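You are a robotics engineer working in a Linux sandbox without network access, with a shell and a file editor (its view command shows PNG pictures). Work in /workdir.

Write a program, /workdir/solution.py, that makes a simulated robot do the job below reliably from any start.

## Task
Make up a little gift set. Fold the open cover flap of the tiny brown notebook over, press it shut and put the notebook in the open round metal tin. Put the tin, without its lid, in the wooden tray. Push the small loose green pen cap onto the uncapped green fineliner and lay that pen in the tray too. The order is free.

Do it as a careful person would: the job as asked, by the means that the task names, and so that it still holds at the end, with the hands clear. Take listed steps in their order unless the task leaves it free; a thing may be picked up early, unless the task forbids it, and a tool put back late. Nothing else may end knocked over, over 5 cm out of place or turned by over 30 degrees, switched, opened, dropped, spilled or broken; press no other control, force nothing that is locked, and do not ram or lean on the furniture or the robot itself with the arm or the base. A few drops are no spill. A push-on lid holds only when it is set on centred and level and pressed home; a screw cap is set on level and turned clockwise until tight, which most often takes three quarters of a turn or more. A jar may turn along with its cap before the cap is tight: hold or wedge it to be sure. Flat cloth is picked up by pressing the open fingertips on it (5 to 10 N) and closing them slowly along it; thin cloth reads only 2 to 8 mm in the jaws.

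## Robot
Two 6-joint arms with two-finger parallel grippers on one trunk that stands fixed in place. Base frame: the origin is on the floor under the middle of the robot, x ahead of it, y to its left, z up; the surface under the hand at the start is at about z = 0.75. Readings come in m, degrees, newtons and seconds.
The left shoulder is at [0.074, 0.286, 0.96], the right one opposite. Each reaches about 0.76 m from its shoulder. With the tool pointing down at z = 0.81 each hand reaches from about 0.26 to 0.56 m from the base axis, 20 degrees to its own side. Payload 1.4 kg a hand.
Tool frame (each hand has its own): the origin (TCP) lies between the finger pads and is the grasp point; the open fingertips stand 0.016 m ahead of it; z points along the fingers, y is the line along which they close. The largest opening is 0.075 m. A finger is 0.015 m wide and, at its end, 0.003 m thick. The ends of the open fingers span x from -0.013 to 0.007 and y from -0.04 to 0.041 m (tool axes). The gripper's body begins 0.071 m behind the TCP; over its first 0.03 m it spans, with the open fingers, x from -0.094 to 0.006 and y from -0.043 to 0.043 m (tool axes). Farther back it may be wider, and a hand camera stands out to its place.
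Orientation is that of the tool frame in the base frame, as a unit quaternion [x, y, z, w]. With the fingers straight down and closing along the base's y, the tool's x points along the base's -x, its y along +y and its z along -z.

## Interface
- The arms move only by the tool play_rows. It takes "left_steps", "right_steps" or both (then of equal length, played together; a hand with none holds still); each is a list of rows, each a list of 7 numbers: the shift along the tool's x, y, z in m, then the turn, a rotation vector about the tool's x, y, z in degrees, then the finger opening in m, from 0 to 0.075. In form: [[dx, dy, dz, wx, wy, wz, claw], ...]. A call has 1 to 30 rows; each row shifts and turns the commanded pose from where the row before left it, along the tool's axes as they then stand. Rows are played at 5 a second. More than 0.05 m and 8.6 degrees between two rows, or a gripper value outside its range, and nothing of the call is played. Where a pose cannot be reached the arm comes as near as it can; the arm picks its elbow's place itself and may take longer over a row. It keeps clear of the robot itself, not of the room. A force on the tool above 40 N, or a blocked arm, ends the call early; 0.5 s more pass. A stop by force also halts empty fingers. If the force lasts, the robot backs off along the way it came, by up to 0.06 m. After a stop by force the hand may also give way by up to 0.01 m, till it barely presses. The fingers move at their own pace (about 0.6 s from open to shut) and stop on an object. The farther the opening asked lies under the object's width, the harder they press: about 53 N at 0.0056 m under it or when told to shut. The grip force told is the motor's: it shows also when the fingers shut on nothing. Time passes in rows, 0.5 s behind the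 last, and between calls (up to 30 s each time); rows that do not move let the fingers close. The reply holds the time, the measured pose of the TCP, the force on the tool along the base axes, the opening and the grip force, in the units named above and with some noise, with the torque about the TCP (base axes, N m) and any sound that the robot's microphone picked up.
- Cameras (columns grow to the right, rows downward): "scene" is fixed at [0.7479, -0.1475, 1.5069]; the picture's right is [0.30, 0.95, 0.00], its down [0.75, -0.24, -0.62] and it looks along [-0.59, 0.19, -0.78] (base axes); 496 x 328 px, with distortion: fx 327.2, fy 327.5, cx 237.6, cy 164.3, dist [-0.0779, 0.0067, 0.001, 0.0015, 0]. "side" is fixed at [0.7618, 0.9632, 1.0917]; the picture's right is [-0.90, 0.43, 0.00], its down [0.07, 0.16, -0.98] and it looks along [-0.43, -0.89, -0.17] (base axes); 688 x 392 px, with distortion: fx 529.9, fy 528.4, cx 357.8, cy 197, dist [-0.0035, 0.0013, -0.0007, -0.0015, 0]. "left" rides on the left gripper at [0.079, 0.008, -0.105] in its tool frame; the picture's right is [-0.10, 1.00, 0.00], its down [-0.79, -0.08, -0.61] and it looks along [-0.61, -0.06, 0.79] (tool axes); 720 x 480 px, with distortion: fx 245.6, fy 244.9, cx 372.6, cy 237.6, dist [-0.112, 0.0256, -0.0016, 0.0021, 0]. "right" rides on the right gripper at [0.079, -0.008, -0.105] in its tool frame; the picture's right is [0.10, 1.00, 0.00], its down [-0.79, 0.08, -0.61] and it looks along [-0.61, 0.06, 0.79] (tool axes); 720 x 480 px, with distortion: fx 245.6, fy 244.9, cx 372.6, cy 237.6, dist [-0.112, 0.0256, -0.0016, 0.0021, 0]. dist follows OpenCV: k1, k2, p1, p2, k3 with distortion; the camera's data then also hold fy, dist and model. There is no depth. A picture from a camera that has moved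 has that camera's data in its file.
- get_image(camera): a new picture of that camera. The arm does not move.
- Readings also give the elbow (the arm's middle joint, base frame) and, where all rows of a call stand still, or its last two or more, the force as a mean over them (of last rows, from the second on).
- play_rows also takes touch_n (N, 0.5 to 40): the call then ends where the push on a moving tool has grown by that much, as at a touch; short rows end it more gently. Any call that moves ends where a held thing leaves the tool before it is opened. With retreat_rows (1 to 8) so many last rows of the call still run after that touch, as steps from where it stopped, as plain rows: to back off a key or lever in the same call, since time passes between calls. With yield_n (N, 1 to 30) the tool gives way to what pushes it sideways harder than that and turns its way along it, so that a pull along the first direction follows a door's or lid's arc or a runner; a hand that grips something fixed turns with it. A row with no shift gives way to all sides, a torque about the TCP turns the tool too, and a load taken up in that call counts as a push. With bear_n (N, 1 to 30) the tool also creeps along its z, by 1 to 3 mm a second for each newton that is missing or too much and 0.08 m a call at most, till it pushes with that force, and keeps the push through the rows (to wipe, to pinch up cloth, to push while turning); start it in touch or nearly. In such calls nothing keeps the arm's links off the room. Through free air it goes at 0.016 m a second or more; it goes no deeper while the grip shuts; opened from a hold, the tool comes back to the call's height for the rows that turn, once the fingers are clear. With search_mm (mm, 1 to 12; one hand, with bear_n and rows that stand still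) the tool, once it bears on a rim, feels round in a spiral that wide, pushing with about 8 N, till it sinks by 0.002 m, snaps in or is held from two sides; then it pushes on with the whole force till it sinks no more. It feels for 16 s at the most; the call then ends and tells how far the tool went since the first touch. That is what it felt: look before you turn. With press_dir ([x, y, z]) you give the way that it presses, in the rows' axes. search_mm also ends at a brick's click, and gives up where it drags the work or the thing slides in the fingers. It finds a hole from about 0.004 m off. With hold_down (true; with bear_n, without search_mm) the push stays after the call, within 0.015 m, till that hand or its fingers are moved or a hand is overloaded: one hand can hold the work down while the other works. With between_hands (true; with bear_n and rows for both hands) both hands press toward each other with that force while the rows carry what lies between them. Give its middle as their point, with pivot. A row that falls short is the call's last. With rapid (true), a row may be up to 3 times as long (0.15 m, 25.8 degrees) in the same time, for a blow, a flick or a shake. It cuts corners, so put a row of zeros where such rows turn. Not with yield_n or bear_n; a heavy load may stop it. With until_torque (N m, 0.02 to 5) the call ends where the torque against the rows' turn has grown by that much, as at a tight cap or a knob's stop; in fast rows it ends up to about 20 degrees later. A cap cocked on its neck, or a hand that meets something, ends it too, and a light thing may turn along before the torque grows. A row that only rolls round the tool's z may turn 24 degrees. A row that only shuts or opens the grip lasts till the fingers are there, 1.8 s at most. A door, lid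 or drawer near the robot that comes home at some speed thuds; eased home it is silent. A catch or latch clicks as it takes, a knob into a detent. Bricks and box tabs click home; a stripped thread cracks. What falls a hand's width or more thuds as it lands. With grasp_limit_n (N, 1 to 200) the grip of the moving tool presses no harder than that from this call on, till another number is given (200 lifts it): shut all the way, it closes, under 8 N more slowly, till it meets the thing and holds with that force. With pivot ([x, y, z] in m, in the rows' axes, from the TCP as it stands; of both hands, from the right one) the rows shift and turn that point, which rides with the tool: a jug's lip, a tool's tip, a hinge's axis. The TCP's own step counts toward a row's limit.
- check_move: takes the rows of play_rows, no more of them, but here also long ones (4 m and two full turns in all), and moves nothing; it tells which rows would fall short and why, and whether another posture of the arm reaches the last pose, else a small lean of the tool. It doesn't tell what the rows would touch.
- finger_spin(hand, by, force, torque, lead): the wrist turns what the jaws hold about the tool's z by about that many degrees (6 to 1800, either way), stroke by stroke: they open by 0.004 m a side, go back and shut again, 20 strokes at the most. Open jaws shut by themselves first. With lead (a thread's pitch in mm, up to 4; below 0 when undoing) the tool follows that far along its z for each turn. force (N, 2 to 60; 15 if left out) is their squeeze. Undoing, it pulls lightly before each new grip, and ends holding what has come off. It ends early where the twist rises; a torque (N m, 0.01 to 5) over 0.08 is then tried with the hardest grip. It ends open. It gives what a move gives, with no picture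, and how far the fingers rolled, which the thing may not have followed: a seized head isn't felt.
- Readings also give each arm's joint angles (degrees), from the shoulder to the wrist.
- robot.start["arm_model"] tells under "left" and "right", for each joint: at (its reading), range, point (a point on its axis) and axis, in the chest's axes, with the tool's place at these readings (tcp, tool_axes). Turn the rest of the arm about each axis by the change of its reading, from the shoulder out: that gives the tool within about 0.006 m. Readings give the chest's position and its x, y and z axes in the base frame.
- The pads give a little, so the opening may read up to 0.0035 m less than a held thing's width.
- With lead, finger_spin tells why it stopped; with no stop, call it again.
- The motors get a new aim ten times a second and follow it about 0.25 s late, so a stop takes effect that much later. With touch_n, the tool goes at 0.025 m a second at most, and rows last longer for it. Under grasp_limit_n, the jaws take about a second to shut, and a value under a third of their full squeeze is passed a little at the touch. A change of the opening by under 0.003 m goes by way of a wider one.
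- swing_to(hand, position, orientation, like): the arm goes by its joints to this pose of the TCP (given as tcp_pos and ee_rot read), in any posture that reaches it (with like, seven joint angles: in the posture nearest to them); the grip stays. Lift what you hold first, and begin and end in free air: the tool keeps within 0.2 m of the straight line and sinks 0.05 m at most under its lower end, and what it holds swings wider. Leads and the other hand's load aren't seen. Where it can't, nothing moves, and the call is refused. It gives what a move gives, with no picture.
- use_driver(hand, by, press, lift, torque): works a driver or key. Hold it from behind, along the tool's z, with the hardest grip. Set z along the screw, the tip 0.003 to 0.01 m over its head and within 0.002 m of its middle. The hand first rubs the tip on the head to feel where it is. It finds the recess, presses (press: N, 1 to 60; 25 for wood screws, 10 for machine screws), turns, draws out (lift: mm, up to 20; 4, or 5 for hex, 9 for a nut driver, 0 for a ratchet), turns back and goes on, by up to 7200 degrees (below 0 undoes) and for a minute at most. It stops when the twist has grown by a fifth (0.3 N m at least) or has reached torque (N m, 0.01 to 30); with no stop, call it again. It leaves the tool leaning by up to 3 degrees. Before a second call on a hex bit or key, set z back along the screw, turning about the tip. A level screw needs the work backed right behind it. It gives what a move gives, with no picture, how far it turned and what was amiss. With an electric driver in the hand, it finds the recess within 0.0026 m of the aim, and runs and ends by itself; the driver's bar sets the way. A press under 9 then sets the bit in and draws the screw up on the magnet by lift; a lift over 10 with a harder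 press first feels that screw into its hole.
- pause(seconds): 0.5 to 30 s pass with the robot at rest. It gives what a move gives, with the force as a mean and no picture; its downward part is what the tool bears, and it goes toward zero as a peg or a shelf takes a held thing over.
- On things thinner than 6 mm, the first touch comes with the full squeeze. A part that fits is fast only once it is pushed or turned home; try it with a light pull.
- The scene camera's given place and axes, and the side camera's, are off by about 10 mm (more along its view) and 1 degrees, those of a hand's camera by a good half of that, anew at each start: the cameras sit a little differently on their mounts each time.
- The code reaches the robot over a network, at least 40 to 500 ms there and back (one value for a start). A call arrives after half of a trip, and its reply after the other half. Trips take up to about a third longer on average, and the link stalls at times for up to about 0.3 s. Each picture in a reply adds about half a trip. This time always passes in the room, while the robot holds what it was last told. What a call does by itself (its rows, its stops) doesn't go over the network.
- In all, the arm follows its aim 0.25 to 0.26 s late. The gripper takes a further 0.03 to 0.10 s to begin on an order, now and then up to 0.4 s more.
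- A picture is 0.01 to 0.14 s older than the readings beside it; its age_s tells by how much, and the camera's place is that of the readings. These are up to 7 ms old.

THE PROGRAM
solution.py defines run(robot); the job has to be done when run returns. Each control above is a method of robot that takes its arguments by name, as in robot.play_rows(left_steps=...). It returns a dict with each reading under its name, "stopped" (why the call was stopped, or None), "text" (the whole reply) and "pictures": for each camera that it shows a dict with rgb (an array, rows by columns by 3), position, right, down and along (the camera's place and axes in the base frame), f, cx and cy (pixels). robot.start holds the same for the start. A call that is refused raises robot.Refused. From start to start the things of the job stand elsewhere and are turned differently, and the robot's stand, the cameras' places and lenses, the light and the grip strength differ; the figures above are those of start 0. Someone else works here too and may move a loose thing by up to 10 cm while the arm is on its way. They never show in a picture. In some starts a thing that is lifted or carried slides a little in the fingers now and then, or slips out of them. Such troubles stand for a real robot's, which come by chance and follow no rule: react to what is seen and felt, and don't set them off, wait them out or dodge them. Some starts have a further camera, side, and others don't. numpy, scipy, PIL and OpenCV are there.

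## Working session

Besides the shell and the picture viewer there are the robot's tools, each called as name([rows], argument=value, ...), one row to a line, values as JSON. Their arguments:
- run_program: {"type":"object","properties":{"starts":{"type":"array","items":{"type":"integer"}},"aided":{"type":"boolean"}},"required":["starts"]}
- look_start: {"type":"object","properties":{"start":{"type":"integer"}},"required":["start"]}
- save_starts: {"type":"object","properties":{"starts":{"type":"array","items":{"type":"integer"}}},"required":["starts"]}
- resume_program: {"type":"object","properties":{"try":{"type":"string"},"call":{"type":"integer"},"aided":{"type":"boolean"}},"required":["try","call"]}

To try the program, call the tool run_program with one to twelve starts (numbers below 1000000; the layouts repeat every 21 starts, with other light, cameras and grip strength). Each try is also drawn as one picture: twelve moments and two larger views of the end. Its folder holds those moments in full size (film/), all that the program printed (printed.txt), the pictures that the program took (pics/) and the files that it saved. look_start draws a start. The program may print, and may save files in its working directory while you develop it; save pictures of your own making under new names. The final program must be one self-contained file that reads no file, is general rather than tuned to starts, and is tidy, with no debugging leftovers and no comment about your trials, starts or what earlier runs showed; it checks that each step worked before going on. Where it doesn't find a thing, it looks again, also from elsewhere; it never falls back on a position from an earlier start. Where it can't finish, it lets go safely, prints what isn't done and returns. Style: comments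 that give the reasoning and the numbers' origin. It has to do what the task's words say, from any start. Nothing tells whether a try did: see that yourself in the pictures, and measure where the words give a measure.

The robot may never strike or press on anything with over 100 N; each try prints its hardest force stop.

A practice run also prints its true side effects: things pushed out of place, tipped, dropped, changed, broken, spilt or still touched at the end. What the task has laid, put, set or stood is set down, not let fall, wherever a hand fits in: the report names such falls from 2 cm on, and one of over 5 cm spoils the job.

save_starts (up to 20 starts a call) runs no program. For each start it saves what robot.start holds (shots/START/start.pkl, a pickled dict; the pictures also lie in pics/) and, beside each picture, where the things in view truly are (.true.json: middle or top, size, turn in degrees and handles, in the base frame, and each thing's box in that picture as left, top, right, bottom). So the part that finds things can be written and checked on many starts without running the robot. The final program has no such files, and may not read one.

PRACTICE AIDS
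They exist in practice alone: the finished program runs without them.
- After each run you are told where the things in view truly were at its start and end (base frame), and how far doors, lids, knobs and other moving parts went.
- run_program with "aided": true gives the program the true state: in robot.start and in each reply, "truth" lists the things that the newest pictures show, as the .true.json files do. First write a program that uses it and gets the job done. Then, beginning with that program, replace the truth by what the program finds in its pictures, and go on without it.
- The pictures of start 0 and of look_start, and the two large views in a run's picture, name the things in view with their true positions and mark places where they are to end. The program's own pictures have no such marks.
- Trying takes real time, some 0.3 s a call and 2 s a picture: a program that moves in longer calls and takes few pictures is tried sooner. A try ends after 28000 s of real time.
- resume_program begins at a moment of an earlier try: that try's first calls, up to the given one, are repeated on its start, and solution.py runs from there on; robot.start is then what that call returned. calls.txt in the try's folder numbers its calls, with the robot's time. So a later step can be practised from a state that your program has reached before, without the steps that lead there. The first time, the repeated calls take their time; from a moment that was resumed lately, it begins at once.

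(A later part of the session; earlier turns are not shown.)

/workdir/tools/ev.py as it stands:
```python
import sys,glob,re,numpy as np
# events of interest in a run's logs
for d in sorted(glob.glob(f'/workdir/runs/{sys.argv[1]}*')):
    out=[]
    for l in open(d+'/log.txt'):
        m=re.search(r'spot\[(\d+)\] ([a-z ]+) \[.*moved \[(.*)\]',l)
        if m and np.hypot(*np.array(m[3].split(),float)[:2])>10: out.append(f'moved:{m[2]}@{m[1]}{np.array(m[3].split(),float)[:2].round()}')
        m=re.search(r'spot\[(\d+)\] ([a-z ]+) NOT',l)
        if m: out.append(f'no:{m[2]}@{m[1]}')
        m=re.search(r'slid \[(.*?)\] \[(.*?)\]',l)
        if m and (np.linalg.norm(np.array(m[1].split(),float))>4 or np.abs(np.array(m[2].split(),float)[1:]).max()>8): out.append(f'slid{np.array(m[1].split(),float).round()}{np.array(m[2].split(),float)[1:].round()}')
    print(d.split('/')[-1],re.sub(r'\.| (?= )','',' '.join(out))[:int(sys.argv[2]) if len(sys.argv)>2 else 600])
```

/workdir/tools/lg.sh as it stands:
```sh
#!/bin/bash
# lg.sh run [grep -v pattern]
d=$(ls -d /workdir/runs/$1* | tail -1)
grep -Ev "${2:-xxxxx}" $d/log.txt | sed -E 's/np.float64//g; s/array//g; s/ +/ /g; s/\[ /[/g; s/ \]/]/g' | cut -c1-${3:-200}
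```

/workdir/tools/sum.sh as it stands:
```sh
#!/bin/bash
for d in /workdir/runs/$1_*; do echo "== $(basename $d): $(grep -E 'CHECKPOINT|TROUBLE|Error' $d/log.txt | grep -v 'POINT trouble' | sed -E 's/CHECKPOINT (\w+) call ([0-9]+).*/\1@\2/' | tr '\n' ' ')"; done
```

run_program(starts=[11,12,13,14,15,16,17,18,19,20], aided=true)

```text
start 11: the program ran to its end; ended at 762 s after 556 calls; force stops 0; side effects: none; picture: runs/029_start11/film.png
truly, at the start (base frame, m): tiny notebook cover middle [0.52, -0.163, 0.764], turned to 131.4 degrees (shut 0.0, open 180.0); tiny notebook middle [0.52, -0.134, 0.753], turned -90.0 degrees; round tin middle [0.416, -0.046, 0.764], turned -53.0 degrees; wooden display tray middle [0.618, 0.114, 0.759], turned -112.0 degrees; fineliner pen middle [0.419, 0.08, 0.755], turned -90.0 degrees; pen cap middle [0.491, 0.141, 0.756], turned -45.0 degrees; eighth tiny notebook leaf middle [0.52, -0.134, 0.756], turned to 0.0 degrees (shut 0.0, open 180.0)
truly, at the end (base frame, m): tiny notebook cover middle [0.629, 0.18, 0.767], turned to -0.0 degrees (shut 0.0, open 180.0); tiny notebook middle [0.629, 0.179, 0.763], turned -131.0 degrees; round tin middle [0.629, 0.174, 0.768], turned -100.0 degrees; wooden display tray middle [0.615, 0.121, 0.759], turned -111.0 degrees; fineliner pen middle [0.613, 0.095, 0.76], turned -52.0 degrees; eighth tiny notebook leaf middle [0.628, 0.179, 0.766], turned to -0.0 degrees (shut 0.0, open 180.0); thirteenth tiny sketchbook leaf middle [0.705, -0.41, 0.769], turned to 111.0 degrees (shut 0.0, open 180.0); tiny sketchbook cover middle [0.705, -0.415, 0.766], turned to 126.2 degrees (shut 0.0, open 180.0)
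truly, parts that move: tiny notebook cover turns from 0 (shut) to 180 (open) degrees: 131.4 at the start, -0 to 131.4 on the way, -0 at the end; eighth tiny notebook leaf turns from 0 (shut) to 180 (open) degrees: 0 at the start, 0 to 0 on the way, -0 at the end; tiny notebook charm turns from -70 (shut) to 70 (open) degrees: 0 at the start, -70 to 0.8 on the way, -39.5 at the end; thirteenth tiny sketchbook leaf turns from 0 (shut) to 180 (open) degrees: 111 at the start, 111 to 111 on the way, 111 at the end; fifth tiny notebook leaf turns from 0 (shut) to 180 (open) degrees: 0 at the start, 0 to 0 on the way, -0 at the end; third tiny notebook leaf turns from 0 (shut) to 180 (open) degrees: 0 at the start, 0 to 0 on the way, 0 at the end; sixth tiny notebook leaf turns from 0 (shut) to 180 (open) degrees: 0 at the start, 0 to 0 on the way, 0 at the end; second tiny notebook leaf turns from 0 (shut) to 180 (open) degrees: 0 at the start, 0 to 0 on the way, -0 at the end
Setback: the move ended early (stopped in row 3 (left hand): the arm was blocked; the commanded pose is now the measured one).
Setback: the capped pen was not seen twice in one place.
Done: the shut notebook in the tin, in the tray.
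Done: the capped pen in the tray.

start 12: the program ran to its end; ended at 442 s after 328 calls; force stops 0; side effects: none; picture: runs/029_start12/film.png
truly, at the start (base frame, m): tiny notebook cover middle [0.37, -0.263, 0.764], turned to 131.4 degrees (shut 0.0, open 180.0); tiny notebook middle [0.37, -0.234, 0.753], turned -90.0 degrees; round tin middle [0.261, -0.086, 0.764], turned -1.0 degrees; wooden display tray middle [0.54, -0.003, 0.759], turned -96.0 degrees; fineliner pen middle [0.269, -0.02, 0.755], turned -90.0 degrees; pen cap middle [0.341, 0.041, 0.756], turned -45.0 degrees; eighth tiny notebook leaf middle [0.37, -0.234, 0.756], turned to 0.0 degrees (shut 0.0, open 180.0); tiny notebook charm middle [0.401, -0.256, 0.755], turned to 0.0 degrees (shut -70.0, open 70.0); pen cap middle [0.575, -0.356, 0.756], turned -123.0 degrees; pen cap middle [0.578, -0.375, 0.756], turned -134.0 degrees; fineliner pen middle [0.584, -0.397, 0.755], turned 45.0 degrees; pen cap middle [0.583, -0.416, 0.756], turned -150.0 degrees; art brush middle [0.63, 0.05, 0.755], turned -90.0 degrees; twelfth tiny sketchbook leaf middle [0.555, -0.487, 0.759], turned to 6.8 degrees (shut 0.0, open 180.0); tiny sketchbook middle [0.555, -0.486, 0.753], turned -89.0 degrees; thirteenth tiny sketchbook leaf middle [0.555, -0.51, 0.769], turned to 111.0 degrees (shut 0.0, open 180.0)
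truly, at the end (base frame, m): tiny notebook cover middle [0.551, -0.056, 0.768], turned to -0.0 degrees (shut 0.0, open 180.0); tiny notebook middle [0.55, -0.057, 0.764], turned 159.0 degrees; round tin middle [0.544, -0.056, 0.768], turned -56.0 degrees; wooden display tray middle [0.54, -0.001, 0.759], turned -96.0 degrees; fineliner pen middle [0.548, 0.021, 0.76], turned -38.0 degrees; twelfth tiny sketchbook leaf middle [0.555, -0.487, 0.759], turned to 6.8 degrees (shut 0.0, open 180.0); eleventh tiny sketchbook leaf middle [0.554, -0.487, 0.758], turned to 4.7 degrees (shut 0.0, open 180.0); tenth tiny sketchbook leaf middle [0.555, -0.487, 0.757], turned to 3.2 degrees (shut 0.0, open 180.0); ninth tiny sketchbook leaf middle [0.555, -0.486, 0.757], turned to 2.2 degrees (shut 0.0, open 180.0); thirteenth tiny sketchbook leaf middle [0.555, -0.51, 0.769], turned to 111.0 degrees (shut 0.0, open 180.0); eighth tiny sketchbook leaf middle [0.554, -0.486, 0.756], turned to 1.2 degrees (shut 0.0, open 180.0); seventh tiny sketchbook leaf middle [0.555, -0.486, 0.755], turned to 0.7 degrees (shut 0.0, open 180.0); sixth tiny sketchbook leaf middle [0.554, -0.486, 0.755], turned to 0.2 degrees (shut 0.0, open 180.0); fifth tiny sketchbook leaf middle [0.555, -0.486, 0.754], turned to -0.0 degrees (shut 0.0, open 180.0); fourth tiny sketchbook leaf middle [0.555, -0.486, 0.754], turned to -0.0 degrees (shut 0.0, open 180.0); third tiny sketchbook leaf middle [0.554, -0.486, 0.753], turned to -0.0 degrees (shut 0.0, open 180.0)
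truly, parts that move: tiny notebook cover turns from 0 (shut) to 180 (open) degrees: 131.4 at the start, -0 to 131.4 on the way, -0 at the end; eighth tiny notebook leaf turns from 0 (shut) to 180 (open) degrees: 0 at the start, 0 to 0 on the way, -0 at the end; tiny notebook charm turns from -70 (shut) to 70 (open) degrees: 0 at the start, -70 to 1.3 on the way, -56.9 at the end; twelfth tiny sketchbook leaf turns from 0 (shut) to 180 (open) degrees: 6.8 at the start, 6.8 to 6.8 on the way, 6.8 at the end; thirteenth tiny sketchbook leaf turns from 0 (shut) to 180 (open) degrees: 111 at the start, 111 to 111 on the way, 111 at the end; tiny sketchbook cover turns from 0 (shut) to 180 (open) degrees: 126.2 at the start, 126.2 to 126.2 on the way, 126.2 at the end; seventh tiny notebook leaf turns from 0 (shut) to 180 (open) degrees: 0 at the start, 0 to 0 on the way, 0 at the end; fifth tiny notebook leaf turns from 0 (shut) to 180 (open) degrees: 0 at the start, 0 to 0 on the way, 0 at the end
Done: the shut notebook in the tin, in the tray.
Done: the capped pen in the tray.

start 13: the program ran to its end; ended at 484 s after 323 calls; force stops 0; side effects: none; picture: runs/029_start13/film.png
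truly, at the start (base frame, m): tiny notebook cover middle [0.32, -0.163, 0.764], turned to 131.4 degrees (shut 0.0, open 180.0); tiny notebook middle [0.32, -0.134, 0.753], turned -90.0 degrees; round tin middle [0.266, -0.045, 0.764], turned -142.0 degrees; wooden display tray middle [0.492, 0.07, 0.759], turned -91.0 degrees; fineliner pen middle [0.219, 0.08, 0.755], turned -90.0 degrees; pen cap middle [0.291, 0.141, 0.756], turned -45.0 degrees; eighth tiny notebook leaf middle [0.32, -0.134, 0.756], turned to 0.0 degrees (shut 0.0, open 180.0); tiny notebook charm middle [0.351, -0.156, 0.755], turned to 0.0 degrees (shut -70.0, open 70.0); pen cap middle [0.525, -0.256, 0.756], turned -123.0 degrees; pen cap middle [0.528, -0.275, 0.756], turned -134.0 degrees; fineliner pen middle [0.534, -0.297, 0.755], turned 45.0 degrees; pen cap middle [0.533, -0.316, 0.756], turned -150.0 degrees; art brush middle [0.58, 0.15, 0.755], turned -90.0 degrees; twelfth tiny sketchbook leaf middle [0.505, -0.387, 0.759], turned to 6.8 degrees (shut 0.0, open 180.0); eleventh tiny sketchbook leaf middle [0.504, -0.387, 0.758], turned to 4.7 degrees (shut 0.0, open 180.0); tenth tiny sketchbook leaf middle [0.505, -0.387, 0.757], turned to 3.2 degrees (shut 0.0, open 180.0)
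truly, at the end (base frame, m): tiny notebook cover middle [0.51, 0.132, 0.768], turned to -0.0 degrees (shut 0.0, open 180.0); tiny notebook middle [0.509, 0.131, 0.764], turned 165.0 degrees; round tin middle [0.504, 0.13, 0.768], turned 157.0 degrees; wooden display tray middle [0.494, 0.075, 0.759], turned -91.0 degrees; fineliner pen middle [0.49, 0.058, 0.76], turned -153.0 degrees; thirteenth tiny sketchbook leaf middle [0.505, -0.41, 0.769], turned to 111.0 degrees (shut 0.0, open 180.0); tiny sketchbook cover middle [0.505, -0.415, 0.766], turned to 126.2 degrees (shut 0.0, open 180.0); twelfth tiny sketchbook leaf middle [0.505, -0.387, 0.759], turned to 6.8 degrees (shut 0.0, open 180.0); eleventh tiny sketchbook leaf middle [0.504, -0.387, 0.758], turned to 4.7 degrees (shut 0.0, open 180.0); tenth tiny sketchbook leaf middle [0.505, -0.387, 0.757], turned to 3.2 degrees (shut 0.0, open 180.0); tiny sketchbook middle [0.505, -0.386, 0.753], turned -89.0 degrees; tiny sketchbook charm middle [0.535, -0.408, 0.755], turned to 0.0 degrees (shut -70.0, open 70.0); cobalt gel pen middle [0.529, -0.457, 0.757], turned 151.0 degrees; pen cap middle [0.533, -0.316, 0.756], turned -150.0 degrees; fineliner pen middle [0.534, -0.297, 0.755], turned 45.0 degrees; pen cap middle [0.528, -0.275, 0.756], turned -134.0 degrees
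truly, parts that move: tiny notebook cover turns from 0 (shut) to 180 (open) degrees: 131.4 at the start, -0 to 131.4 on the way, -0 at the end; eighth tiny notebook leaf turns from 0 (shut) to 180 (open) degrees: 0 at the start, 0 to 0 on the way, -0 at the end; tiny notebook charm turns from -70 (shut) to 70 (open) degrees: 0 at the start, -70 to 1.5 on the way, -53 at the end; twelfth tiny sketchbook leaf turns from 0 (shut) to 180 (open) degrees: 6.8 at the start, 6.8 to 6.8 on the way, 6.8 at the end; eleventh tiny sketchbook leaf turns from 0 (shut) to 180 (open) degrees: 4.7 at the start, 4.7 to 4.7 on the way, 4.7 at the end; tenth tiny sketchbook leaf turns from 0 (shut) to 180 (open) degrees: 3.2 at the start, 3.2 to 3.2 on the way, 3.2 at the end; thirteenth tiny sketchbook leaf turns from 0 (shut) to 180 (open) degrees: 111 at the start, 111 to 111 on the way, 111 at the end; tiny sketchbook cover turns from 0 (shut) to 180 (open) degrees: 126.2 at the start, 126.2 to 126.2 on the way, 126.2 at the end
Done: the shut notebook in the tin, in the tray.
Done: the capped pen in the tray.

start 14: the program ran to its end; ended at 606 s after 426 calls; force stops 0; side effects: none; picture: runs/029_start14/film.png
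truly, at the start (base frame, m): tiny notebook cover middle [0.37, -0.063, 0.764], turned to 131.4 degrees (shut 0.0, open 180.0); tiny notebook middle [0.37, -0.034, 0.753], turned -90.0 degrees; round tin middle [0.315, 0.091, 0.764], turned -81.0 degrees; wooden display tray middle [0.535, 0.096, 0.759], turned -93.0 degrees; fineliner pen middle [0.269, 0.18, 0.755], turned -90.0 degrees; eighth tiny notebook leaf middle [0.37, -0.034, 0.756], turned to 0.0 degrees (shut 0.0, open 180.0); tiny notebook charm middle [0.401, -0.056, 0.755], turned to 0.0 degrees (shut -70.0, open 70.0); pen cap middle [0.341, 0.241, 0.756], turned -45.0 degrees; pen cap middle [0.575, -0.156, 0.756], turned -123.0 degrees; pen cap middle [0.578, -0.175, 0.756], turned -134.0 degrees; fineliner pen middle [0.584, -0.197, 0.755], turned 45.0 degrees; pen cap middle [0.583, -0.216, 0.756], turned -150.0 degrees; twelfth tiny sketchbook leaf middle [0.555, -0.287, 0.759], turned to 6.8 degrees (shut 0.0, open 180.0); tiny sketchbook middle [0.555, -0.286, 0.753], turned -89.0 degrees; thirteenth tiny sketchbook leaf middle [0.555, -0.31, 0.769], turned to 111.0 degrees (shut 0.0, open 180.0); tiny sketchbook cover middle [0.555, -0.315, 0.766], turned to 126.2 degrees (shut 0.0, open 180.0)
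truly, at the end (base frame, m): tiny notebook cover middle [0.523, 0.162, 0.768], turned to -0.0 degrees (shut 0.0, open 180.0); tiny notebook middle [0.524, 0.161, 0.764], turned -121.0 degrees; round tin middle [0.525, 0.156, 0.768], turned -113.0 degrees; wooden display tray middle [0.529, 0.104, 0.759], turned -91.0 degrees; fineliner pen middle [0.54, 0.081, 0.76], turned -29.0 degrees; coral pen button middle [0.537, -0.447, 0.755], slid to -0.0 (shut 0.0, open 0.006); thirteenth tiny sketchbook leaf middle [0.555, -0.31, 0.769], turned to 111.0 degrees (shut 0.0, open 180.0); fourteenth tiny sketchbook leaf middle [0.555, -0.312, 0.768], turned to 114.0 degrees (shut 0.0, open 180.0); tiny sketchbook cover middle [0.555, -0.315, 0.766], turned to 126.2 degrees (shut 0.0, open 180.0); twelfth tiny sketchbook leaf middle [0.555, -0.287, 0.759], turned to 6.8 degrees (shut 0.0, open 180.0); eleventh tiny sketchbook leaf middle [0.554, -0.287, 0.758], turned to 4.7 degrees (shut 0.0, open 180.0); tenth tiny sketchbook leaf middle [0.555, -0.287, 0.757], turned to 3.2 degrees (shut 0.0, open 180.0); ninth tiny sketchbook leaf middle [0.555, -0.287, 0.757], turned to 2.2 degrees (shut 0.0, open 180.0); eighth tiny sketchbook leaf middle [0.554, -0.287, 0.756], turned to 1.2 degrees (shut 0.0, open 180.0); sixth tiny sketchbook leaf middle [0.554, -0.286, 0.755], turned to 0.2 degrees (shut 0.0, open 180.0); fifth tiny sketchbook leaf middle [0.554, -0.287, 0.754], turned to -0.0 degrees (shut 0.0, open 180.0)
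truly, parts that move: tiny notebook cover turns from 0 (shut) to 180 (open) degrees: 131.4 at the start, -0 to 131.4 on the way, -0 at the end; eighth tiny notebook leaf turns from 0 (shut) to 180 (open) degrees: 0 at the start, 0 to 0 on the way, -0 at the end; tiny notebook charm turns from -70 (shut) to 70 (open) degrees: 0 at the start, -70 to 0.6 on the way, -42.8 at the end; twelfth tiny sketchbook leaf turns from 0 (shut) to 180 (open) degrees: 6.8 at the start, 6.8 to 6.8 on the way, 6.8 at the end; thirteenth tiny sketchbook leaf turns from 0 (shut) to 180 (open) degrees: 111 at the start, 111 to 111 on the way, 111 at the end; tiny sketchbook cover turns from 0 (shut) to 180 (open) degrees: 126.2 at the start, 126.2 to 126.2 on the way, 126.2 at the end; coral pen button slides from 0 (shut) to 6 (open) mm: -0 at the start, -0 to -0 on the way, -0 at the end; eleventh tiny sketchbook leaf turns from 0 (shut) to 180 (open) degrees: 4.7 at the start, 4.7 to 4.7 on the way, 4.7 at the end
Setback: the shut notebook met something 15 mm over its place.
Setback: the capped pen has not come to lie in the tray.
Done: the shut notebook in the tin, in the tray.
Done: the capped pen in the tray.

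start 15: the program ran to its end; ended at 424 s after 319 calls; force stops 0; side effects: none; picture: runs/029_start15/film.png
truly, at the start (base frame, m): tiny notebook cover middle [0.47, -0.163, 0.764], turned to 131.4 degrees (shut 0.0, open 180.0); tiny notebook middle [0.47, -0.134, 0.753], turned -90.0 degrees; round tin middle [0.449, -0.015, 0.764], turned 68.0 degrees; wooden display tray middle [0.6, 0.105, 0.759], turned -85.0 degrees; fineliner pen middle [0.369, 0.08, 0.755], turned -90.0 degrees; pen cap middle [0.441, 0.141, 0.756], turned -45.0 degrees; eighth tiny notebook leaf middle [0.47, -0.134, 0.756], turned to 0.0 degrees (shut 0.0, open 180.0); tiny notebook charm middle [0.501, -0.156, 0.755], turned to 0.0 degrees (shut -70.0, open 70.0); pen cap middle [0.675, -0.256, 0.756], turned -123.0 degrees; pen cap middle [0.678, -0.275, 0.756], turned -134.0 degrees; fineliner pen middle [0.684, -0.297, 0.755], turned 45.0 degrees; pen cap middle [0.683, -0.316, 0.756], turned -150.0 degrees; twelfth tiny sketchbook leaf middle [0.655, -0.387, 0.759], turned to 6.8 degrees (shut 0.0, open 180.0); tiny sketchbook middle [0.655, -0.386, 0.753], turned -89.0 degrees; thirteenth tiny sketchbook leaf middle [0.655, -0.41, 0.769], turned to 111.0 degrees (shut 0.0, open 180.0); tiny sketchbook cover middle [0.655, -0.415, 0.766], turned to 126.2 degrees (shut 0.0, open 180.0)
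truly, at the end (base frame, m): tiny notebook cover middle [0.602, 0.043, 0.768], turned to -0.0 degrees (shut 0.0, open 180.0); tiny notebook middle [0.601, 0.043, 0.764], turned 109.0 degrees; round tin middle [0.597, 0.046, 0.768], turned 159.0 degrees; wooden display tray middle [0.599, 0.102, 0.759], turned -84.0 degrees; fineliner pen middle [0.602, 0.122, 0.76], turned -142.0 degrees; thirteenth tiny sketchbook leaf middle [0.655, -0.41, 0.769], turned to 111.0 degrees (shut 0.0, open 180.0); tiny sketchbook cover middle [0.655, -0.415, 0.766], turned to 126.2 degrees (shut 0.0, open 180.0); twelfth tiny sketchbook leaf middle [0.655, -0.387, 0.759], turned to 6.8 degrees (shut 0.0, open 180.0); pen cap middle [0.568, 0.167, 0.76], turned -142.0 degrees; tiny sketchbook middle [0.655, -0.386, 0.753], turned -89.0 degrees; cobalt gel pen middle [0.679, -0.457, 0.757], turned 151.0 degrees; pen cap middle [0.683, -0.316, 0.756], turned -150.0 degrees; fineliner pen middle [0.684, -0.297, 0.755], turned 45.0 degrees; gel pen middle [0.682, -0.495, 0.757], turned 138.0 degrees; pen cap middle [0.678, -0.275, 0.756], turned -134.0 degrees; pen cap middle [0.675, -0.256, 0.756], turned -123.0 degrees
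truly, parts that move: tiny notebook cover turns from 0 (shut) to 180 (open) degrees: 131.4 at the start, -0 to 131.4 on the way, -0 at the end; eighth tiny notebook leaf turns from 0 (shut) to 180 (open) degrees: 0 at the start, 0 to 0 on the way, -0 at the end; tiny notebook charm turns from -70 (shut) to 70 (open) degrees: 0 at the start, -70 to 0.2 on the way, -49 at the end; twelfth tiny sketchbook leaf turns from 0 (shut) to 180 (open) degrees: 6.8 at the start, 6.8 to 6.8 on the way, 6.8 at the end; thirteenth tiny sketchbook leaf turns from 0 (shut) to 180 (open) degrees: 111 at the start, 111 to 111 on the way, 111 at the end; tiny sketchbook cover turns from 0 (shut) to 180 (open) degrees: 126.2 at the start, 126.2 to 126.2 on the way, 126.2 at the end; eleventh tiny sketchbook leaf turns from 0 (shut) to 180 (open) degrees: 4.7 at the start, 4.7 to 4.7 on the way, 4.7 at the end; tenth tiny sketchbook leaf turns from 0 (shut) to 180 (open) degrees: 3.2 at the start, 3.2 to 3.2 on the way, 3.2 at the end
Setback: the move ended early (stopped in row 19 (right hand): the held thing left the tool; the commanded pose is now the measured one).
Done: the shut notebook in the tin, in the tray.
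Done: the capped pen in the tray.

start 16: the program ran to its end; ended at 421 s after 296 calls; force stops 0; side effects: none; picture: runs/029_start16/film.png
truly, at the start (base frame, m): tiny notebook cover middle [0.42, -0.163, 0.764], turned to 131.4 degrees (shut 0.0, open 180.0); tiny notebook middle [0.42, -0.134, 0.753], turned -90.0 degrees; round tin middle [0.382, -0.037, 0.764], turned -112.0 degrees; wooden display tray middle [0.555, 0.015, 0.759], turned -113.0 degrees; fineliner pen middle [0.319, 0.08, 0.755], turned -90.0 degrees; pen cap middle [0.391, 0.141, 0.756], turned -45.0 degrees; eighth tiny notebook leaf middle [0.42, -0.134, 0.756], turned to 0.0 degrees (shut 0.0, open 180.0); tiny notebook charm middle [0.451, -0.156, 0.755], turned to 0.0 degrees (shut -70.0, open 70.0); pen cap middle [0.625, -0.256, 0.756], turned -123.0 degrees; pen cap middle [0.628, -0.275, 0.756], turned -134.0 degrees; fineliner pen middle [0.634, -0.297, 0.755], turned 45.0 degrees; pen cap middle [0.633, -0.316, 0.756], turned -150.0 degrees; twelfth tiny sketchbook leaf middle [0.605, -0.387, 0.759], turned to 6.8 degrees (shut 0.0, open 180.0); eleventh tiny sketchbook leaf middle [0.604, -0.387, 0.758], turned to 4.7 degrees (shut 0.0, open 180.0); tenth tiny sketchbook leaf middle [0.605, -0.387, 0.757], turned to 3.2 degrees (shut 0.0, open 180.0); thirteenth tiny sketchbook leaf middle [0.605, -0.41, 0.769], turned to 111.0 degrees (shut 0.0, open 180.0)
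truly, at the end (base frame, m): tiny notebook cover middle [0.515, -0.035, 0.766], turned to -0.0 degrees (shut 0.0, open 180.0); tiny notebook middle [0.515, -0.035, 0.762], turned -50.0 degrees; round tin middle [0.519, -0.036, 0.768], turned -70.0 degrees; wooden display tray middle [0.548, 0.009, 0.759], turned -113.0 degrees; fineliner pen middle [0.565, 0.029, 0.76], turned -172.0 degrees; thirteenth tiny sketchbook leaf middle [0.605, -0.41, 0.769], turned to 111.0 degrees (shut 0.0, open 180.0); tiny sketchbook cover middle [0.605, -0.415, 0.766], turned to 126.2 degrees (shut 0.0, open 180.0); twelfth tiny sketchbook leaf middle [0.605, -0.387, 0.759], turned to 6.8 degrees (shut 0.0, open 180.0); eleventh tiny sketchbook leaf middle [0.604, -0.387, 0.758], turned to 4.7 degrees (shut 0.0, open 180.0); tenth tiny sketchbook leaf middle [0.605, -0.387, 0.757], turned to 3.2 degrees (shut 0.0, open 180.0); tiny sketchbook middle [0.605, -0.386, 0.753], turned -89.0 degrees; cobalt gel pen middle [0.629, -0.457, 0.757], turned 151.0 degrees; tiny sketchbook charm middle [0.635, -0.408, 0.755], turned to 0.0 degrees (shut -70.0, open 70.0); pen cap middle [0.633, -0.316, 0.756], turned -150.0 degrees; gel pen middle [0.632, -0.495, 0.757], turned 138.0 degrees; fineliner pen middle [0.634, -0.297, 0.755], turned 45.0 degrees
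truly, parts that move: tiny notebook cover turns from 0 (shut) to 180 (open) degrees: 131.4 at the start, -0 to 131.4 on the way, -0 at the end; eighth tiny notebook leaf turns from 0 (shut) to 180 (open) degrees: 0 at the start, 0 to 0 on the way, -0 at the end; tiny notebook charm turns from -70 (shut) to 70 (open) degrees: 0 at the start, -70 to 70 on the way, 63.6 at the end; twelfth tiny sketchbook leaf turns from 0 (shut) to 180 (open) degrees: 6.8 at the start, 6.8 to 6.8 on the way, 6.8 at the end; eleventh tiny sketchbook leaf turns from 0 (shut) to 180 (open) degrees: 4.7 at the start, 4.7 to 4.7 on the way, 4.7 at the end; tenth tiny sketchbook leaf turns from 0 (shut) to 180 (open) degrees: 3.2 at the start, 3.2 to 3.2 on the way, 3.2 at the end; thirteenth tiny sketchbook leaf turns from 0 (shut) to 180 (open) degrees: 111 at the start, 111 to 111 on the way, 111 at the end; tiny sketchbook cover turns from 0 (shut) to 180 (open) degrees: 126.2 at the start, 126.2 to 126.2 on the way, 126.2 at the end
Done: the shut notebook in the tin, in the tray.
Done: the capped pen in the tray.

start 17: the program ran to its end; ended at 612 s after 408 calls; force stops 0; side effects: none; picture: runs/029_start17/film.png
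truly, at the start (base frame, m): tiny notebook cover middle [0.37, -0.163, 0.764], turned to 131.4 degrees (shut 0.0, open 180.0); tiny notebook middle [0.37, -0.134, 0.753], turned -90.0 degrees; round tin middle [0.339, -0.042, 0.764], turned -46.0 degrees; wooden display tray middle [0.51, 0.129, 0.759], turned 87.0 degrees; fineliner pen middle [0.269, 0.08, 0.755], turned -90.0 degrees; pen cap middle [0.341, 0.141, 0.756], turned -45.0 degrees; eighth tiny notebook leaf middle [0.37, -0.134, 0.756], turned to 0.0 degrees (shut 0.0, open 180.0); tiny notebook charm middle [0.401, -0.156, 0.755], turned to 0.0 degrees (shut -70.0, open 70.0); art brush middle [0.63, 0.15, 0.755], turned -90.0 degrees; pen cap middle [0.575, -0.256, 0.756], turned -123.0 degrees; pen cap middle [0.578, -0.275, 0.756], turned -134.0 degrees; fineliner pen middle [0.584, -0.297, 0.755], turned 45.0 degrees; paint dish middle [0.677, 0.062, 0.757], turned -90.0 degrees; paint dish middle [0.665, 0.0, 0.757], turned -90.0 degrees; pen cap middle [0.583, -0.316, 0.756], turned -150.0 degrees; paint dish middle [0.689, 0.124, 0.757], turned -90.0 degrees
truly, at the end (base frame, m): tiny notebook cover middle [0.524, 0.068, 0.768], turned to -0.0 degrees (shut 0.0, open 180.0); tiny notebook middle [0.524, 0.068, 0.764], turned 108.0 degrees; round tin middle [0.519, 0.071, 0.768], turned 160.0 degrees; wooden display tray middle [0.512, 0.127, 0.759], turned 87.0 degrees; fineliner pen middle [0.508, 0.149, 0.76], turned 146.0 degrees; thirteenth tiny sketchbook leaf middle [0.555, -0.41, 0.769], turned to 111.0 degrees (shut 0.0, open 180.0); fourteenth tiny sketchbook leaf middle [0.555, -0.412, 0.768], turned to 114.0 degrees (shut 0.0, open 180.0); tiny sketchbook cover middle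 [0.555, -0.415, 0.766], turned to 126.2 degrees (shut 0.0, open 180.0); twelfth tiny sketchbook leaf middle [0.555, -0.387, 0.759], turned to 6.8 degrees (shut 0.0, open 180.0); tiny sketchbook middle [0.555, -0.386, 0.753], turned -89.0 degrees; pen cap middle [0.539, 0.196, 0.76], turned -34.0 degrees; cobalt gel pen middle [0.579, -0.457, 0.757], turned 151.0 degrees; gel pen middle [0.582, -0.495, 0.757], turned 138.0 degrees; pen cap middle [0.583, -0.316, 0.756], turned -150.0 degrees; fineliner pen middle [0.584, -0.297, 0.755], turned 45.0 degrees; pen cap middle [0.578, -0.275, 0.756], turned -134.0 degrees
truly, parts that move: tiny notebook cover turns from 0 (shut) to 180 (open) degrees: 131.4 at the start, -0 to 131.4 on the way, -0 at the end; eighth tiny notebook leaf turns from 0 (shut) to 180 (open) degrees: 0 at the start, 0 to 0 on the way, -0 at the end; tiny notebook charm turns from -70 (shut) to 70 (open) degrees: 0 at the start, -70 to 1.1 on the way, -44.7 at the end; thirteenth tiny sketchbook leaf turns from 0 (shut) to 180 (open) degrees: 111 at the start, 111 to 111 on the way, 111 at the end; tiny sketchbook cover turns from 0 (shut) to 180 (open) degrees: 126.2 at the start, 126.2 to 126.2 on the way, 126.2 at the end; twelfth tiny sketchbook leaf turns from 0 (shut) to 180 (open) degrees: 6.8 at the start, 6.8 to 6.8 on the way, 6.8 at the end; eleventh tiny sketchbook leaf turns from 0 (shut) to 180 (open) degrees: 4.7 at the start, 4.7 to 4.7 on the way, 4.7 at the end; fifth tiny notebook leaf turns from 0 (shut) to 180 (open) degrees: 0 at the start, 0 to 0 on the way, 0 at the end
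Setback: the cap did not snap home.
Done: the shut notebook in the tin, in the tray.
Done: the capped pen in the tray.

start 18: the program did not end by itself; ended at 327 s after 225 calls; force stops 0; side effects: fineliner green is still touched; picture: runs/029_start18/film.png
truly, at the start (base frame, m): tiny notebook cover middle [0.42, -0.163, 0.764], turned to 131.4 degrees (shut 0.0, open 180.0); tiny notebook middle [0.42, -0.134, 0.753], turned -90.0 degrees; round tin middle [0.362, -0.014, 0.764], turned -108.0 degrees; wooden display tray middle [0.581, 0.02, 0.759], turned -89.0 degrees; fineliner pen middle [0.319, 0.08, 0.755], turned -90.0 degrees; eighth tiny notebook leaf middle [0.42, -0.134, 0.756], turned to 0.0 degrees (shut 0.0, open 180.0); pen cap middle [0.391, 0.141, 0.756], turned -45.0 degrees; tiny notebook charm middle [0.451, -0.156, 0.755], turned to 0.0 degrees (shut -70.0, open 70.0); pen cap middle [0.625, -0.256, 0.756], turned -123.0 degrees; pen cap middle [0.628, -0.275, 0.756], turned -134.0 degrees; fineliner pen middle [0.634, -0.297, 0.755], turned 45.0 degrees; pen cap middle [0.633, -0.316, 0.756], turned -150.0 degrees; twelfth tiny sketchbook leaf middle [0.605, -0.387, 0.759], turned to 6.8 degrees (shut 0.0, open 180.0); tiny sketchbook middle [0.605, -0.386, 0.753], turned -89.0 degrees
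truly, at the end (base frame, m): tiny notebook cover middle [0.568, 0.082, 0.767], turned to 0.0 degrees (shut 0.0, open 180.0); tiny notebook middle [0.568, 0.081, 0.763], turned -118.0 degrees; round tin middle [0.57, 0.076, 0.768], turned -133.0 degrees; wooden display tray middle [0.576, 0.023, 0.759], turned -87.0 degrees; fineliner pen middle [0.441, -0.134, 0.794], turned -59.0 degrees; pen cap middle [0.392, -0.161, 0.793], turned -60.0 degrees; pen cap middle [0.625, -0.256, 0.756], turned -123.0 degrees; pen cap middle [0.628, -0.275, 0.756], turned -134.0 degrees; tiny notebook charm middle [0.584, 0.048, 0.764], turned to -41.3 degrees (shut -70.0, open 70.0); fineliner pen middle [0.634, -0.297, 0.755], turned 45.0 degrees; pen cap middle [0.633, -0.316, 0.756], turned -150.0 degrees; eighth tiny notebook leaf middle [0.567, 0.081, 0.766], turned to -0.0 degrees (shut 0.0, open 180.0); fineliner pen middle [0.672, -0.287, 0.755], turned -123.0 degrees; eleventh tiny sketchbook leaf middle [0.604, -0.387, 0.758], turned to 4.7 degrees (shut 0.0, open 180.0); tenth tiny sketchbook leaf middle [0.605, -0.387, 0.757], turned to 3.2 degrees (shut 0.0, open 180.0); twelfth tiny sketchbook leaf middle [0.605, -0.387, 0.759], turned to 6.8 degrees (shut 0.0, open 180.0)
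truly, parts that move: tiny notebook cover turns from 0 (shut) to 180 (open) degrees: 131.4 at the start, -0 to 131.4 on the way, 0 at the end; eighth tiny notebook leaf turns from 0 (shut) to 180 (open) degrees: 0 at the start, 0 to 0 on the way, -0 at the end; tiny notebook charm turns from -70 (shut) to 70 (open) degrees: 0 at the start, -70 to 0.6 on the way, -41.3 at the end; twelfth tiny sketchbook leaf turns from 0 (shut) to 180 (open) degrees: 6.8 at the start, 6.8 to 6.8 on the way, 6.8 at the end; thirteenth tiny sketchbook leaf turns from 0 (shut) to 180 (open) degrees: 111 at the start, 111 to 111 on the way, 111 at the end; tiny sketchbook cover turns from 0 (shut) to 180 (open) degrees: 126.2 at the start, 126.2 to 126.2 on the way, 126.2 at the end; fifth tiny notebook leaf turns from 0 (shut) to 180 (open) degrees: 0 at the start, 0 to 0 on the way, 0 at the end; eleventh tiny sketchbook leaf turns from 0 (shut) to 180 (open) degrees: 4.7 at the start, 4.7 to 4.7 on the way, 4.7 at the end

start 19: the program ran to its end; ended at 514 s after 311 calls; force stops 0; side effects: none; picture: runs/029_start19/film.png
truly, at the start (base frame, m): tiny notebook cover middle [0.42, -0.163, 0.764], turned to 131.4 degrees (shut 0.0, open 180.0); tiny notebook middle [0.42, -0.134, 0.753], turned -90.0 degrees; round tin middle [0.361, -0.023, 0.764], turned 171.0 degrees; wooden display tray middle [0.563, 0.083, 0.759], turned -99.0 degrees; fineliner pen middle [0.319, 0.08, 0.755], turned -90.0 degrees; pen cap middle [0.391, 0.141, 0.756], turned -45.0 degrees; eighth tiny notebook leaf middle [0.42, -0.134, 0.756], turned to 0.0 degrees (shut 0.0, open 180.0); tiny notebook charm middle [0.451, -0.156, 0.755], turned to 0.0 degrees (shut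 -70.0, open 70.0); pen cap middle [0.625, -0.256, 0.756], turned -123.0 degrees; pen cap middle [0.628, -0.275, 0.756], turned -134.0 degrees; fineliner pen middle [0.634, -0.297, 0.755], turned 45.0 degrees; pen cap middle [0.633, -0.316, 0.756], turned -150.0 degrees; twelfth tiny sketchbook leaf middle [0.605, -0.387, 0.759], turned to 6.8 degrees (shut 0.0, open 180.0); eleventh tiny sketchbook leaf middle [0.604, -0.387, 0.758], turned to 4.7 degrees (shut 0.0, open 180.0); tenth tiny sketchbook leaf middle [0.605, -0.387, 0.757], turned to 3.2 degrees (shut 0.0, open 180.0); tiny sketchbook middle [0.605, -0.386, 0.753], turned -89.0 degrees
truly, at the end (base frame, m): tiny notebook cover middle [0.587, 0.136, 0.768], turned to -0.0 degrees (shut 0.0, open 180.0); tiny notebook middle [0.587, 0.136, 0.764], turned 112.0 degrees; round tin middle [0.582, 0.139, 0.768], turned 14.0 degrees; wooden display tray middle [0.566, 0.086, 0.759], turned -100.0 degrees; fineliner pen middle [0.568, 0.061, 0.76], turned -156.0 degrees; thirteenth tiny sketchbook leaf middle [0.605, -0.41, 0.769], turned to 111.0 degrees (shut 0.0, open 180.0); tiny sketchbook cover middle [0.605, -0.415, 0.766], turned to 126.2 degrees (shut 0.0, open 180.0); twelfth tiny sketchbook leaf middle [0.605, -0.387, 0.759], turned to 6.8 degrees (shut 0.0, open 180.0); eleventh tiny sketchbook leaf middle [0.604, -0.387, 0.758], turned to 4.7 degrees (shut 0.0, open 180.0); tenth tiny sketchbook leaf middle [0.605, -0.387, 0.757], turned to 3.2 degrees (shut 0.0, open 180.0); tiny sketchbook middle [0.605, -0.386, 0.753], turned -89.0 degrees; cobalt gel pen middle [0.629, -0.457, 0.757], turned 151.0 degrees; tiny sketchbook charm middle [0.635, -0.408, 0.755], turned to 0.0 degrees (shut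 -70.0, open 70.0); tiny notebook charm middle [0.552, 0.145, 0.764], turned to -52.1 degrees (shut -70.0, open 70.0); pen cap middle [0.633, -0.316, 0.756], turned -150.0 degrees; gel pen middle [0.632, -0.495, 0.757], turned 138.0 degrees
truly, parts that move: tiny notebook cover turns from 0 (shut) to 180 (open) degrees: 131.4 at the start, -0 to 131.4 on the way, -0 at the end; eighth tiny notebook leaf turns from 0 (shut) to 180 (open) degrees: 0 at the start, 0 to 0 on the way, -0 at the end; tiny notebook charm turns from -70 (shut) to 70 (open) degrees: 0 at the start, -70 to 0.7 on the way, -52.1 at the end; twelfth tiny sketchbook leaf turns from 0 (shut) to 180 (open) degrees: 6.8 at the start, 6.8 to 6.8 on the way, 6.8 at the end; eleventh tiny sketchbook leaf turns from 0 (shut) to 180 (open) degrees: 4.7 at the start, 4.7 to 4.7 on the way, 4.7 at the end; tenth tiny sketchbook leaf turns from 0 (shut) to 180 (open) degrees: 3.2 at the start, 3.2 to 3.2 on the way, 3.2 at the end; thirteenth tiny sketchbook leaf turns from 0 (shut) to 180 (open) degrees: 111 at the start, 111 to 111 on the way, 111 at the end; tiny sketchbook cover turns from 0 (shut) to 180 (open) degrees: 126.2 at the start, 126.2 to 126.2 on the way, 126.2 at the end
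Done: the shut notebook in the tin, in the tray.
Done: the capped pen in the tray.

start 20: the program ran to its end; ended at 430 s after 297 calls; force stops 0; side effects: none; picture: runs/029_start20/film.png
truly, at the start (base frame, m): tiny notebook cover middle [0.42, -0.163, 0.764], turned to 131.4 degrees (shut 0.0, open 180.0); tiny notebook middle [0.42, -0.134, 0.753], turned -90.0 degrees; round tin middle [0.458, -0.01, 0.764], turned 94.0 degrees; wooden display tray middle [0.539, 0.137, 0.759], turned 155.0 degrees; fineliner pen middle [0.319, 0.08, 0.755], turned -90.0 degrees; pen cap middle [0.391, 0.141, 0.756], turned -45.0 degrees; eighth tiny notebook leaf middle [0.42, -0.134, 0.756], turned to 0.0 degrees (shut 0.0, open 180.0); tiny notebook charm middle [0.451, -0.156, 0.755], turned to 0.0 degrees (shut -70.0, open 70.0); pen cap middle [0.625, -0.256, 0.756], turned -123.0 degrees; pen cap middle [0.628, -0.275, 0.756], turned -134.0 degrees; art brush middle [0.68, 0.15, 0.755], turned -90.0 degrees; fineliner pen middle [0.634, -0.297, 0.755], turned 45.0 degrees; pen cap middle [0.633, -0.316, 0.756], turned -150.0 degrees
truly, at the end (base frame, m): tiny notebook cover middle [0.487, 0.169, 0.768], turned to -0.0 degrees (shut 0.0, open 180.0); tiny notebook middle [0.488, 0.169, 0.764], turned -12.0 degrees; round tin middle [0.491, 0.173, 0.768], turned 54.0 degrees; wooden display tray middle [0.536, 0.139, 0.759], turned 155.0 degrees; fineliner pen middle [0.557, 0.13, 0.76], turned -83.0 degrees; eighth tiny notebook leaf middle [0.488, 0.168, 0.767], turned to -0.0 degrees (shut 0.0, open 180.0); tiny notebook charm middle [0.514, 0.193, 0.764], turned to -56.1 degrees (shut -70.0, open 70.0); thirteenth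 tiny sketchbook leaf middle [0.605, -0.41, 0.769], turned to 111.0 degrees (shut 0.0, open 180.0); tiny sketchbook cover middle [0.605, -0.415, 0.766], turned to 126.2 degrees (shut 0.0, open 180.0); twelfth tiny sketchbook leaf middle [0.605, -0.387, 0.759], turned to 6.8 degrees (shut 0.0, open 180.0); tiny sketchbook middle [0.605, -0.386, 0.753], turned -89.0 degrees; pen cap middle [0.502, 0.125, 0.76], turned -83.0 degrees; cobalt gel pen middle [0.629, -0.457, 0.757], turned 151.0 degrees; gel pen middle [0.632, -0.495, 0.757], turned 138.0 degrees; pen cap middle [0.633, -0.316, 0.756], turned -150.0 degrees; fineliner pen middle [0.634, -0.297, 0.755], turned 45.0 degrees
truly, parts that move: tiny notebook cover turns from 0 (shut) to 180 (open) degrees: 131.4 at the start, -0 to 131.4 on the way, -0 at the end; eighth tiny notebook leaf turns from 0 (shut) to 180 (open) degrees: 0 at the start, 0 to 0 on the way, -0 at the end; tiny notebook charm turns from -70 (shut) to 70 (open) degrees: 0 at the start, -70 to 0.9 on the way, -56.1 at the end; thirteenth tiny sketchbook leaf turns from 0 (shut) to 180 (open) degrees: 111 at the start, 111 to 111 on the way, 111 at the end; tiny sketchbook cover turns from 0 (shut) to 180 (open) degrees: 126.2 at the start, 126.2 to 126.2 on the way, 126.2 at the end; twelfth tiny sketchbook leaf turns from 0 (shut) to 180 (open) degrees: 6.8 at the start, 6.8 to 6.8 on the way, 6.8 at the end; eleventh tiny sketchbook leaf turns from 0 (shut) to 180 (open) degrees: 4.7 at the start, 4.7 to 4.7 on the way, 4.7 at the end; tenth tiny sketchbook leaf turns from 0 (shut) to 180 (open) degrees: 3.2 at the start, 3.2 to 3.2 on the way, 3.2 at the end
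Done: the shut notebook in the tin, in the tray.
Done: the capped pen in the tray.
```

```bash
cd /workdir; tools/sum.sh 029 | cut -c1-700; python tools/ev.py 029 300
```

```text
== 029_start11: calib@42 fold@63 notebook@98 tin@134 lined@239 TROUBLE the move ended early (stopped in row 3 (left hand): the arm was blocked; the commanded pose is now the measured one) lined@386 cap@452 pen@491 TROUBLE the capped pen was not seen twice in one place 
== 029_start12: calib@42 fold@66 notebook@101 tin@135 lined@226 cap@275 pen@319 
== 029_start13: calib@42 fold@63 notebook@99 tin@133 lined@219 cap@274 pen@316 
== 029_start14: calib@42 fold@65 TROUBLE the shut notebook met something 15 mm over its place notebook@155 tin@193 lined@283 cap@333 TROUBLE the capped pen has not come to lie in the tray pen@425 
== 029_start15: calib@42 fold@63 TROUBLE the move ended early (stopped in row 19 (right hand): the held thing left the tool; the commanded pose is now the measured one) tin@144 lined@205 cap@246 pen@296 
== 029_start16: calib@42 fold@62 notebook@93 tin@131 lined@190 cap@236 pen@273 
== 029_start17: calib@42 fold@65 notebook@98 tin@134 lined@193 TROUBLE the cap did not snap home lined@315 cap@371 pen@407 
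== 029_start18: calib@42 fold@63 notebook@96 tin@127 lined@189 
== 029_start19: calib@42 fold@65 notebook@100 tin@140 lined@200 cap@255 pen@302 
== 029_start20: calib@42 fold@63 notebook@102 tin@134 lined@204 cap@254 pen@296 
029_start11 no:pen@147 slid[-1 0 2][ 1 -46] slid[0 1 1][ -0 -47] no:tin@475 moved:capped pen@518[12 9] moved:capped pen@521[-12 -7] moved:capped pen@525[8 6] moved:capped pen@528[-8 -7] moved:capped pen@535[-11 -10] no:capped pen@540
029_start12 no:pen@149 no:capped pen@277 slid[-1 1 0][ -0 -28] slid[1 1 0][ 0 -25]
029_start13 moved:capped pen@274[-14 -8] slid[-2 -0 3][ -2 -17] slid[0 0 2][-2 14]
029_start14 no:tin@157 slid[-0 1 1][ 0 -9] slid[0 0 0][-0 -9] slid[1 1 0][ -0 -19] slid[0 1 0][ -1 -40]
029_start15 no:tin@100 no:pen@163 slid[0 0 1][ 0 -25] slid[0 1 0][ -0 -27] no:shut notebook@306
029_start16 no:tin@95 no:capped pen@238 slid[-0 1 1][ 0 -27] slid[0 1 0][ -0 -27]
029_start17 no:cap@153 moved:cap@277[-2 13]
029_start18 no:tin@98 no:pen@145
029_start19 no:tin@103 slid[-1 1 1][ 0 -31] slid[0 1 1][ 0 -32]
029_start20 slid[-4 0 4][ 1 -32] slid[-0 1 0][ -0 -32]
```

```bash
cd /workdir && ls runs/029_start18 | grep -v view_ | tr '\n' ' '; cat runs/029_start18/printed.txt | tail -5; tail -4 runs/029_start18/calls.txt; tools/lg.sh 029_start18 'xxx' 170 | tail -6; ls -la --time-style=full-iso runs/029_start18/log.txt runs/029_start18/film.png runs/029_start18/ck_lined.pkl | awk '{print $7,$9}'; for d in runs/029_*; do echo -n "$(stat -c %y $d/ck_calib.pkl | cut -c12-19)-$(stat -c %y $d/log.txt | cut -c12-19) "; done; echo; free -m; cat /sys/fs/cgroup/memory.events /sys/fs/cgroup/memory.max /sys/fs/cgroup/memory.peak 2>/dev/null; dmesg 2>/dev/null | tail -3
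```

```text
042_survey.pkl calls.txt ck_calib.pkl ck_fold.pkl ck_lined.pkl ck_notebook.pkl ck_tin.pkl film film.png fits log.txt pics printed.txt solution.py 222 321.5 s get_image
223 323.4 s play_rows
224 325.3 s play_rows
225 326.6 s play_rows
[218] push [-4.3 -1.4 -0.4] [0.3 -0.4] F 6.6 -2.0 lead [-46. -3. 7.] [40. -3. 3.]
 call 219 play_rows t 316.8 {'heard': 'snap'}
[219] push [-6.6 -2.1 -0.4] [0. -0.3] F 9.0 -7.3 lead [-57. -5. 9.] [48. -6. 6.]
[220] eased [-2.8 -1.5 -0.2] [-0.1 0.5] F -0.2 -3.7 lead [-4. -0. 1.] [3. 1. 0.]
[221] eased [-1.5 -0.9 0.2] [-0.3 0.5] F 0.6 -2.0 lead [-1. 0. 0.] [-0. 1. 0.]
 TRUE pen [441 -134 794] y-59.0 t91 f0.786 cap [392 -161 794] y-61.0 t88 f0.787
16:03:29.939625805 runs/029_start18/ck_lined.pkl
00:00:00.000000000 runs/029_start18/film.png
16:04:55.558812172 runs/029_start18/log.txt
15:58:30-16:16:11 15:58:16-16:09:23 15:58:38-16:10:00 15:58:16-16:12:40 15:58:29-16:08:38 15:58:41-16:08:48 15:57:01-16:12:38 15:57:10-16:04:55 15:57:45-16:10:09 15:57:23-16:08:13 
               total        used        free      shared  buff/cache   available
Mem:            3984         347        3445          13         424        3637
Swap:              0           0           0
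```

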